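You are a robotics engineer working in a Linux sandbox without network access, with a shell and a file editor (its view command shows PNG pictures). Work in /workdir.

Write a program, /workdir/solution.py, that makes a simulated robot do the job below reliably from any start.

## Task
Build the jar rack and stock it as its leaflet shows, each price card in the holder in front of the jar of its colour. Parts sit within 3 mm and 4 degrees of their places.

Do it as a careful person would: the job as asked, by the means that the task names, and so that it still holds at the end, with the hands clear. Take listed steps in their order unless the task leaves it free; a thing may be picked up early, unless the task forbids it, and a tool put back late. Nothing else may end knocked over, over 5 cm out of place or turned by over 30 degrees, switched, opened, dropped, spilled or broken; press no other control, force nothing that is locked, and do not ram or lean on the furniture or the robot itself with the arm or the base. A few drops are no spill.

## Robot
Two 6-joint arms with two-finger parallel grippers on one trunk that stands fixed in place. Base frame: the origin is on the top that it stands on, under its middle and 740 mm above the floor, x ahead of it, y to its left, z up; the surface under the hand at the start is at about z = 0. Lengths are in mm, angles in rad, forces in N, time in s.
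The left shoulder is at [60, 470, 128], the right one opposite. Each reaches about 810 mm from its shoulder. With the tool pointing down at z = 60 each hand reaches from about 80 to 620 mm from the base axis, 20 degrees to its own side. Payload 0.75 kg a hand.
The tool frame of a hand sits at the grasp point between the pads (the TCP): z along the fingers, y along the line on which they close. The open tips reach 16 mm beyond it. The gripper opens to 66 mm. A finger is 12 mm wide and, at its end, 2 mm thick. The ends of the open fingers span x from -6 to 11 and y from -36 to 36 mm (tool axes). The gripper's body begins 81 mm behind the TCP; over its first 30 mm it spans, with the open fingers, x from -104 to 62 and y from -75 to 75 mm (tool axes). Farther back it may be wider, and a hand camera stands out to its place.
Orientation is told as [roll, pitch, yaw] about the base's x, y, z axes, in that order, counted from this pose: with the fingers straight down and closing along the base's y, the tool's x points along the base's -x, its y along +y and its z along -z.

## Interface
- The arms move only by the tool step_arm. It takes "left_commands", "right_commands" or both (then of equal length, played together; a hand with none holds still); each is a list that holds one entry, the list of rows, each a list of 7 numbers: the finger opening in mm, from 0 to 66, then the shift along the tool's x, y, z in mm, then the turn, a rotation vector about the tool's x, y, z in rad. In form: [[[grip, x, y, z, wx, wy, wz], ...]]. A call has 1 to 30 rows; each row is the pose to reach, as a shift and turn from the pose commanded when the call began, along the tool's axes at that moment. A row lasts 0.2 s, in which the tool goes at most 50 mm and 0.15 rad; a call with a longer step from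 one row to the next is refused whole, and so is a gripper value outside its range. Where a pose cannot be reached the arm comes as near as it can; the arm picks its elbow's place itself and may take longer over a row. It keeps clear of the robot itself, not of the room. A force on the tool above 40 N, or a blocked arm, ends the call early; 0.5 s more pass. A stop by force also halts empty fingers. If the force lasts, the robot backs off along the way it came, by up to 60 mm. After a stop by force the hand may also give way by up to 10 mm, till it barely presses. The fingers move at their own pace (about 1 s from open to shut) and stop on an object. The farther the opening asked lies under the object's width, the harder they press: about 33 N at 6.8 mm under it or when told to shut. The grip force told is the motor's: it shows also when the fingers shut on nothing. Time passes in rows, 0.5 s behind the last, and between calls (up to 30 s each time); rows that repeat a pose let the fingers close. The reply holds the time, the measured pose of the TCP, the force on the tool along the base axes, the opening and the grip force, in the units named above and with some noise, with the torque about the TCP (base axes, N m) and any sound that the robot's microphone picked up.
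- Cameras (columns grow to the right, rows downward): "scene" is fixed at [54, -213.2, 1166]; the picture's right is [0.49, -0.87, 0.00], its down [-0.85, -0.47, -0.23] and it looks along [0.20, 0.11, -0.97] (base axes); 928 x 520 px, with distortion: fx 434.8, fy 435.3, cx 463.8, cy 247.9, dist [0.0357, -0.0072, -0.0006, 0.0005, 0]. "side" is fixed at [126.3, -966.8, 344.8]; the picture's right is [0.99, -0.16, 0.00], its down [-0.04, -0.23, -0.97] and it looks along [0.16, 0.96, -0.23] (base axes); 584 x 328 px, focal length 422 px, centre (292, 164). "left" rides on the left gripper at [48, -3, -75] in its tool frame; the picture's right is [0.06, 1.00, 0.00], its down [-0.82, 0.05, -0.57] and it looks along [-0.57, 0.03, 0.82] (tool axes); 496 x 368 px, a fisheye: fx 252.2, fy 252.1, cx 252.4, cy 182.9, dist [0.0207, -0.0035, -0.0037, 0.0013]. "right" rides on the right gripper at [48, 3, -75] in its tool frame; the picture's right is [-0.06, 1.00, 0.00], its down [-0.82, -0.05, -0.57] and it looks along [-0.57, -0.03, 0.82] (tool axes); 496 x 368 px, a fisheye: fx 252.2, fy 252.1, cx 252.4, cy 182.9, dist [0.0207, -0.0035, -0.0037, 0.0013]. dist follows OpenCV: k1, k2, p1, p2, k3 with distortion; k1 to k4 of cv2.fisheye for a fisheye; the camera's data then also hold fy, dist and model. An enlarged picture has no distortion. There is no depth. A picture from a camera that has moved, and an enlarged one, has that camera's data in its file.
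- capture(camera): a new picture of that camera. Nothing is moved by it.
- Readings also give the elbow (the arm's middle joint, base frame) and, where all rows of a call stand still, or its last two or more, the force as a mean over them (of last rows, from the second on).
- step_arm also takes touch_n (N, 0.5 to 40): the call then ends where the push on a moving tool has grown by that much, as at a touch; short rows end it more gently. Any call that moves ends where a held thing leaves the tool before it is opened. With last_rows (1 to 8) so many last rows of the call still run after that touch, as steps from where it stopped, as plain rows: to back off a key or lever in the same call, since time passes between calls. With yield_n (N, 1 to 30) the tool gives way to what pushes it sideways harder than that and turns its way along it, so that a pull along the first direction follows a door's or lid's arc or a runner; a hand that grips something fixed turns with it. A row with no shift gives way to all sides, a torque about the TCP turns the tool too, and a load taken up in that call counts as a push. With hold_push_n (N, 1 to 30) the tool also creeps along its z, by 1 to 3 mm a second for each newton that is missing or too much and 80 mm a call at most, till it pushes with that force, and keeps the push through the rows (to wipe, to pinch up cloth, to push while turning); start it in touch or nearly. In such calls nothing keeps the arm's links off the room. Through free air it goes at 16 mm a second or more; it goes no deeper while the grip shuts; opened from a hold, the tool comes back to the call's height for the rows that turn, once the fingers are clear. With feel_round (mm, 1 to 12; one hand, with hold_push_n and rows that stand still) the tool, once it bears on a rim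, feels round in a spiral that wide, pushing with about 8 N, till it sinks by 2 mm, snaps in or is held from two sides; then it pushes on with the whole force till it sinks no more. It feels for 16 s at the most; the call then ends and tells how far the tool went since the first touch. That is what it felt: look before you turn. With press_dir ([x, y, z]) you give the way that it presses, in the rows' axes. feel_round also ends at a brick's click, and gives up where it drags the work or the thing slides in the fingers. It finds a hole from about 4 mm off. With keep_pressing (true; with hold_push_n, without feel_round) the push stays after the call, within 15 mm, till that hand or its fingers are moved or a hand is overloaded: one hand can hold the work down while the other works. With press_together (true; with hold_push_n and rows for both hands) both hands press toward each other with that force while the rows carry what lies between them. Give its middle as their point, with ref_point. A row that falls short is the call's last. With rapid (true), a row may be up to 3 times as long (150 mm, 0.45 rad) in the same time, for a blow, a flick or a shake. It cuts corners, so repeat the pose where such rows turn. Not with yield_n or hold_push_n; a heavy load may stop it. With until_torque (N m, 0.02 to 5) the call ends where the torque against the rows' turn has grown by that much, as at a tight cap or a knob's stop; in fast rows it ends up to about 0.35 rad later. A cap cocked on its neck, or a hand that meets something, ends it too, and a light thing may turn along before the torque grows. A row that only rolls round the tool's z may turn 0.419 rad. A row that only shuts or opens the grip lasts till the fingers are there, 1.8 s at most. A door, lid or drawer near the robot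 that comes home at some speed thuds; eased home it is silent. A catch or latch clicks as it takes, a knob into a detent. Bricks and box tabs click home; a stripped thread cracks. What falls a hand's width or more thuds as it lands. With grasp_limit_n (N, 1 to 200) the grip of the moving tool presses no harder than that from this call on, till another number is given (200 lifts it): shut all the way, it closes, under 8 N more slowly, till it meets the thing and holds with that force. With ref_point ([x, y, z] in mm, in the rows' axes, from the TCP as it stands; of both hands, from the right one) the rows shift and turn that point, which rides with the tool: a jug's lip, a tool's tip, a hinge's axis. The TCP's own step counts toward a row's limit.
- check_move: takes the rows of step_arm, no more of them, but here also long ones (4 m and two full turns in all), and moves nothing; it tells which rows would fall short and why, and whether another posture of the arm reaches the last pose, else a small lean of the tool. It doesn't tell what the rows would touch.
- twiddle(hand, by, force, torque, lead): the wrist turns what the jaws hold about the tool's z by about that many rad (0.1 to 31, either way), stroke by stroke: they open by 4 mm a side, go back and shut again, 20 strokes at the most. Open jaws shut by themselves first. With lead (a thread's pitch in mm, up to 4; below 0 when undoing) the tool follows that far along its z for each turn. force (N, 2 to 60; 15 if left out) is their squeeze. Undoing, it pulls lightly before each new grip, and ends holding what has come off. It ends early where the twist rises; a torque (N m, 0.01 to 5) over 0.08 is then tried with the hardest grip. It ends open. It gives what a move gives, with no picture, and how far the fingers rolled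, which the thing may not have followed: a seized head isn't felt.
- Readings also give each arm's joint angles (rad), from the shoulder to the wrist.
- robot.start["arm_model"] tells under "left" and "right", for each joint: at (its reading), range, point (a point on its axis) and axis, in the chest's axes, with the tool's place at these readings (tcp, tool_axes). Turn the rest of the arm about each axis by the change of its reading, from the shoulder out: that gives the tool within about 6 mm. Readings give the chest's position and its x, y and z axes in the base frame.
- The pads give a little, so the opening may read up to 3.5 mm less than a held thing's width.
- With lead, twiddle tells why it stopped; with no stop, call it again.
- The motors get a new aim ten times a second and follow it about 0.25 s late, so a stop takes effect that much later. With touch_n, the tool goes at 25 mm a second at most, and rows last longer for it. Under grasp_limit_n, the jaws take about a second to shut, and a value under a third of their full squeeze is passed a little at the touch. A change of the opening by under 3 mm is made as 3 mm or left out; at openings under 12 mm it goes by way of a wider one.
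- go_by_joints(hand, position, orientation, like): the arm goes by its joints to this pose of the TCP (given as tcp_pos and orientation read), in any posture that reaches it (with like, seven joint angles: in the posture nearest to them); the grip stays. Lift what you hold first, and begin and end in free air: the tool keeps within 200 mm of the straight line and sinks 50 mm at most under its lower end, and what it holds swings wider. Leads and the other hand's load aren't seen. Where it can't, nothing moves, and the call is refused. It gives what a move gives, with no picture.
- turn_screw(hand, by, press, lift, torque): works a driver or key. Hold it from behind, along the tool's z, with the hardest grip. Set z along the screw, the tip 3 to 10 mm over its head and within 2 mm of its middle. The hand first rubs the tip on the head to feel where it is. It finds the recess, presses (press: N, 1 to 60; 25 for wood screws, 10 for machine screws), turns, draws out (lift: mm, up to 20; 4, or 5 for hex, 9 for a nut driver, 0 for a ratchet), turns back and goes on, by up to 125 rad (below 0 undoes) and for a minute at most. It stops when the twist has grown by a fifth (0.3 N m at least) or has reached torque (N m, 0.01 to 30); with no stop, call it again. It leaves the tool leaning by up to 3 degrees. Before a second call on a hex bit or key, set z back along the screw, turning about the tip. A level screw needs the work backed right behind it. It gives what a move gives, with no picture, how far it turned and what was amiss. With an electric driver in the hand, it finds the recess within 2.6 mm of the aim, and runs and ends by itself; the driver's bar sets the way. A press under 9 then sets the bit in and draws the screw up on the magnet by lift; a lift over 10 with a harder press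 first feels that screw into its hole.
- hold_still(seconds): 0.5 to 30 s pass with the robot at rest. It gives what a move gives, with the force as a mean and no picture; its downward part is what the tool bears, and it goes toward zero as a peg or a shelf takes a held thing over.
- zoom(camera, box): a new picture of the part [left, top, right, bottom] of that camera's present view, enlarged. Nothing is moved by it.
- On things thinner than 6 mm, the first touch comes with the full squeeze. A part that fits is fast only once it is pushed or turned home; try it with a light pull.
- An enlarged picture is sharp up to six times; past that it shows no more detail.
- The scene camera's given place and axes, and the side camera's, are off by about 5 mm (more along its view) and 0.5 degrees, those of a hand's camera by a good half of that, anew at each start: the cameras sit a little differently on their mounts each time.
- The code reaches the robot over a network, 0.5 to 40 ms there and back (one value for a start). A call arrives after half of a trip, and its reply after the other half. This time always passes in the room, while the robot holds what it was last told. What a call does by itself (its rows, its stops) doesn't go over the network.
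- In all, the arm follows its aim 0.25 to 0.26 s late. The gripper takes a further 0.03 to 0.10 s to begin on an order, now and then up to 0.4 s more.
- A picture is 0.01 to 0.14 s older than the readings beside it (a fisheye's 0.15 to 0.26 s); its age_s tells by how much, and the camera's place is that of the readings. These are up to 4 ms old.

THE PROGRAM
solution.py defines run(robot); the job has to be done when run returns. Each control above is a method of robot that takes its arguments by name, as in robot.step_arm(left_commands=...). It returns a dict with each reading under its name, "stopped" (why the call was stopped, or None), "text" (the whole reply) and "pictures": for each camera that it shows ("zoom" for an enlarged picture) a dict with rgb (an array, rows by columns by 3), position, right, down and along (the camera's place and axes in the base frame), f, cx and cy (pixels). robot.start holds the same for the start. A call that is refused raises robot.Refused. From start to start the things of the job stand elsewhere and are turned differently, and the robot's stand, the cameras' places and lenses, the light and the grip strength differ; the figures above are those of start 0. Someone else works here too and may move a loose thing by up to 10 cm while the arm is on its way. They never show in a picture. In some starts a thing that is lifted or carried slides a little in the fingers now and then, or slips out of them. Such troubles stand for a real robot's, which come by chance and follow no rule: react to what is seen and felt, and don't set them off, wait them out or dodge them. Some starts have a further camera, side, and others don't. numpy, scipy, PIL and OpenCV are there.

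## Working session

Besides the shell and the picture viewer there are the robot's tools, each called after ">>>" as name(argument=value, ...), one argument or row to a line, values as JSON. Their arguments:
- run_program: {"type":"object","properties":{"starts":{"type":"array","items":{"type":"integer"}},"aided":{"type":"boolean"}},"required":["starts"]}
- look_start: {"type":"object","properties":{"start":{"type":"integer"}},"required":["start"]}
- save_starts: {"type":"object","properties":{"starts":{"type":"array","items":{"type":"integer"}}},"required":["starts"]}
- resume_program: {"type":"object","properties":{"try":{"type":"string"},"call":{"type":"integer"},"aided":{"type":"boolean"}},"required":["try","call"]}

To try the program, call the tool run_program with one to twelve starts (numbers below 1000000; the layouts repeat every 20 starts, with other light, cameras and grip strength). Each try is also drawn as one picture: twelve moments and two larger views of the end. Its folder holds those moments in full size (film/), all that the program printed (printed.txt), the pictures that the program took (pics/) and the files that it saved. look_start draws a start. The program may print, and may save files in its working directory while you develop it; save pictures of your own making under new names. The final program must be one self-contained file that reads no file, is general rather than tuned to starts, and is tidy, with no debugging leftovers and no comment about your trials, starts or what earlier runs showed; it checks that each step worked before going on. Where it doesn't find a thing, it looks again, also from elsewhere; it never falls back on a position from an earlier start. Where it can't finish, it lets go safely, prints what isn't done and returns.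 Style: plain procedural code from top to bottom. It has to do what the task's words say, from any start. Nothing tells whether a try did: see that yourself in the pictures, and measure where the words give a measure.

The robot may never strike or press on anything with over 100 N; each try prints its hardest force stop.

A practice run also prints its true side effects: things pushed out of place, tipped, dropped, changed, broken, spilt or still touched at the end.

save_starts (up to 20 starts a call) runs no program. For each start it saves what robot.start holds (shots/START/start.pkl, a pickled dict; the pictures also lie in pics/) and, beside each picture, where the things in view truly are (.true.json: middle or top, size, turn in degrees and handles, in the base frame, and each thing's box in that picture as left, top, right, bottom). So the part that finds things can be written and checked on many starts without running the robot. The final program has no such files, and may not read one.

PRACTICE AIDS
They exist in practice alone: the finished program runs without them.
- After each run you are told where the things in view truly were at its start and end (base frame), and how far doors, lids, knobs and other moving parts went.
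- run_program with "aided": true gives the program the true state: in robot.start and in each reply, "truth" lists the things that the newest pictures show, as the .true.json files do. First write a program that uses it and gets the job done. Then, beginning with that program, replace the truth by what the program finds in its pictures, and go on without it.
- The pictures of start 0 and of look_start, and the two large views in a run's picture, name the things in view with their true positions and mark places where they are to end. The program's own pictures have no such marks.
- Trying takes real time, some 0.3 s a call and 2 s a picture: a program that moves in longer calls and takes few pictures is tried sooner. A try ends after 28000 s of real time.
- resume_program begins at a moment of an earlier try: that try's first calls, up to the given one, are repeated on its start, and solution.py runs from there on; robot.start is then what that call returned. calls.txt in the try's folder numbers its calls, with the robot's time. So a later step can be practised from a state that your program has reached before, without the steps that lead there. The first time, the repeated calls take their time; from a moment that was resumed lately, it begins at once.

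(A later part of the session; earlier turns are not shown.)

View /workdir/pics/a.png

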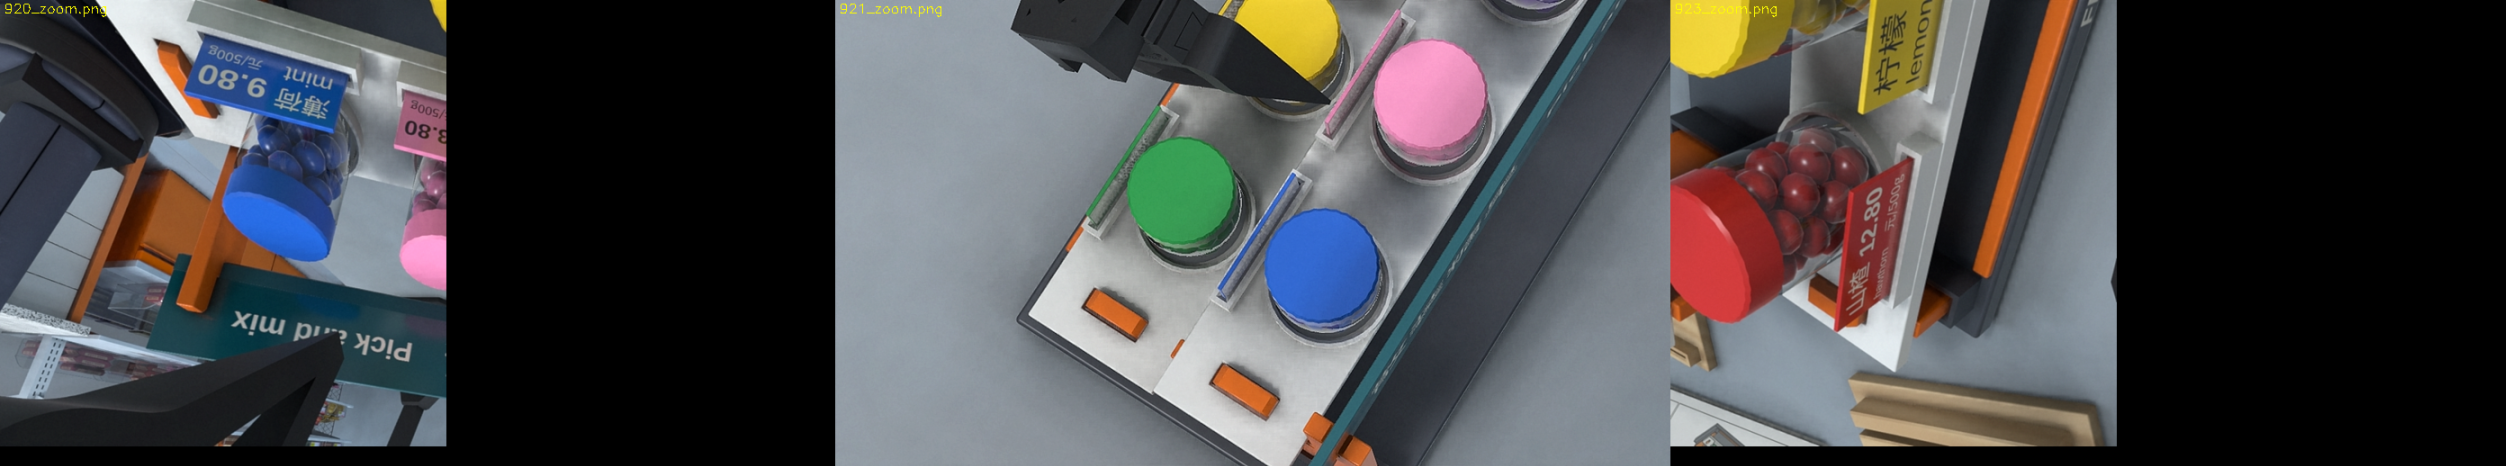

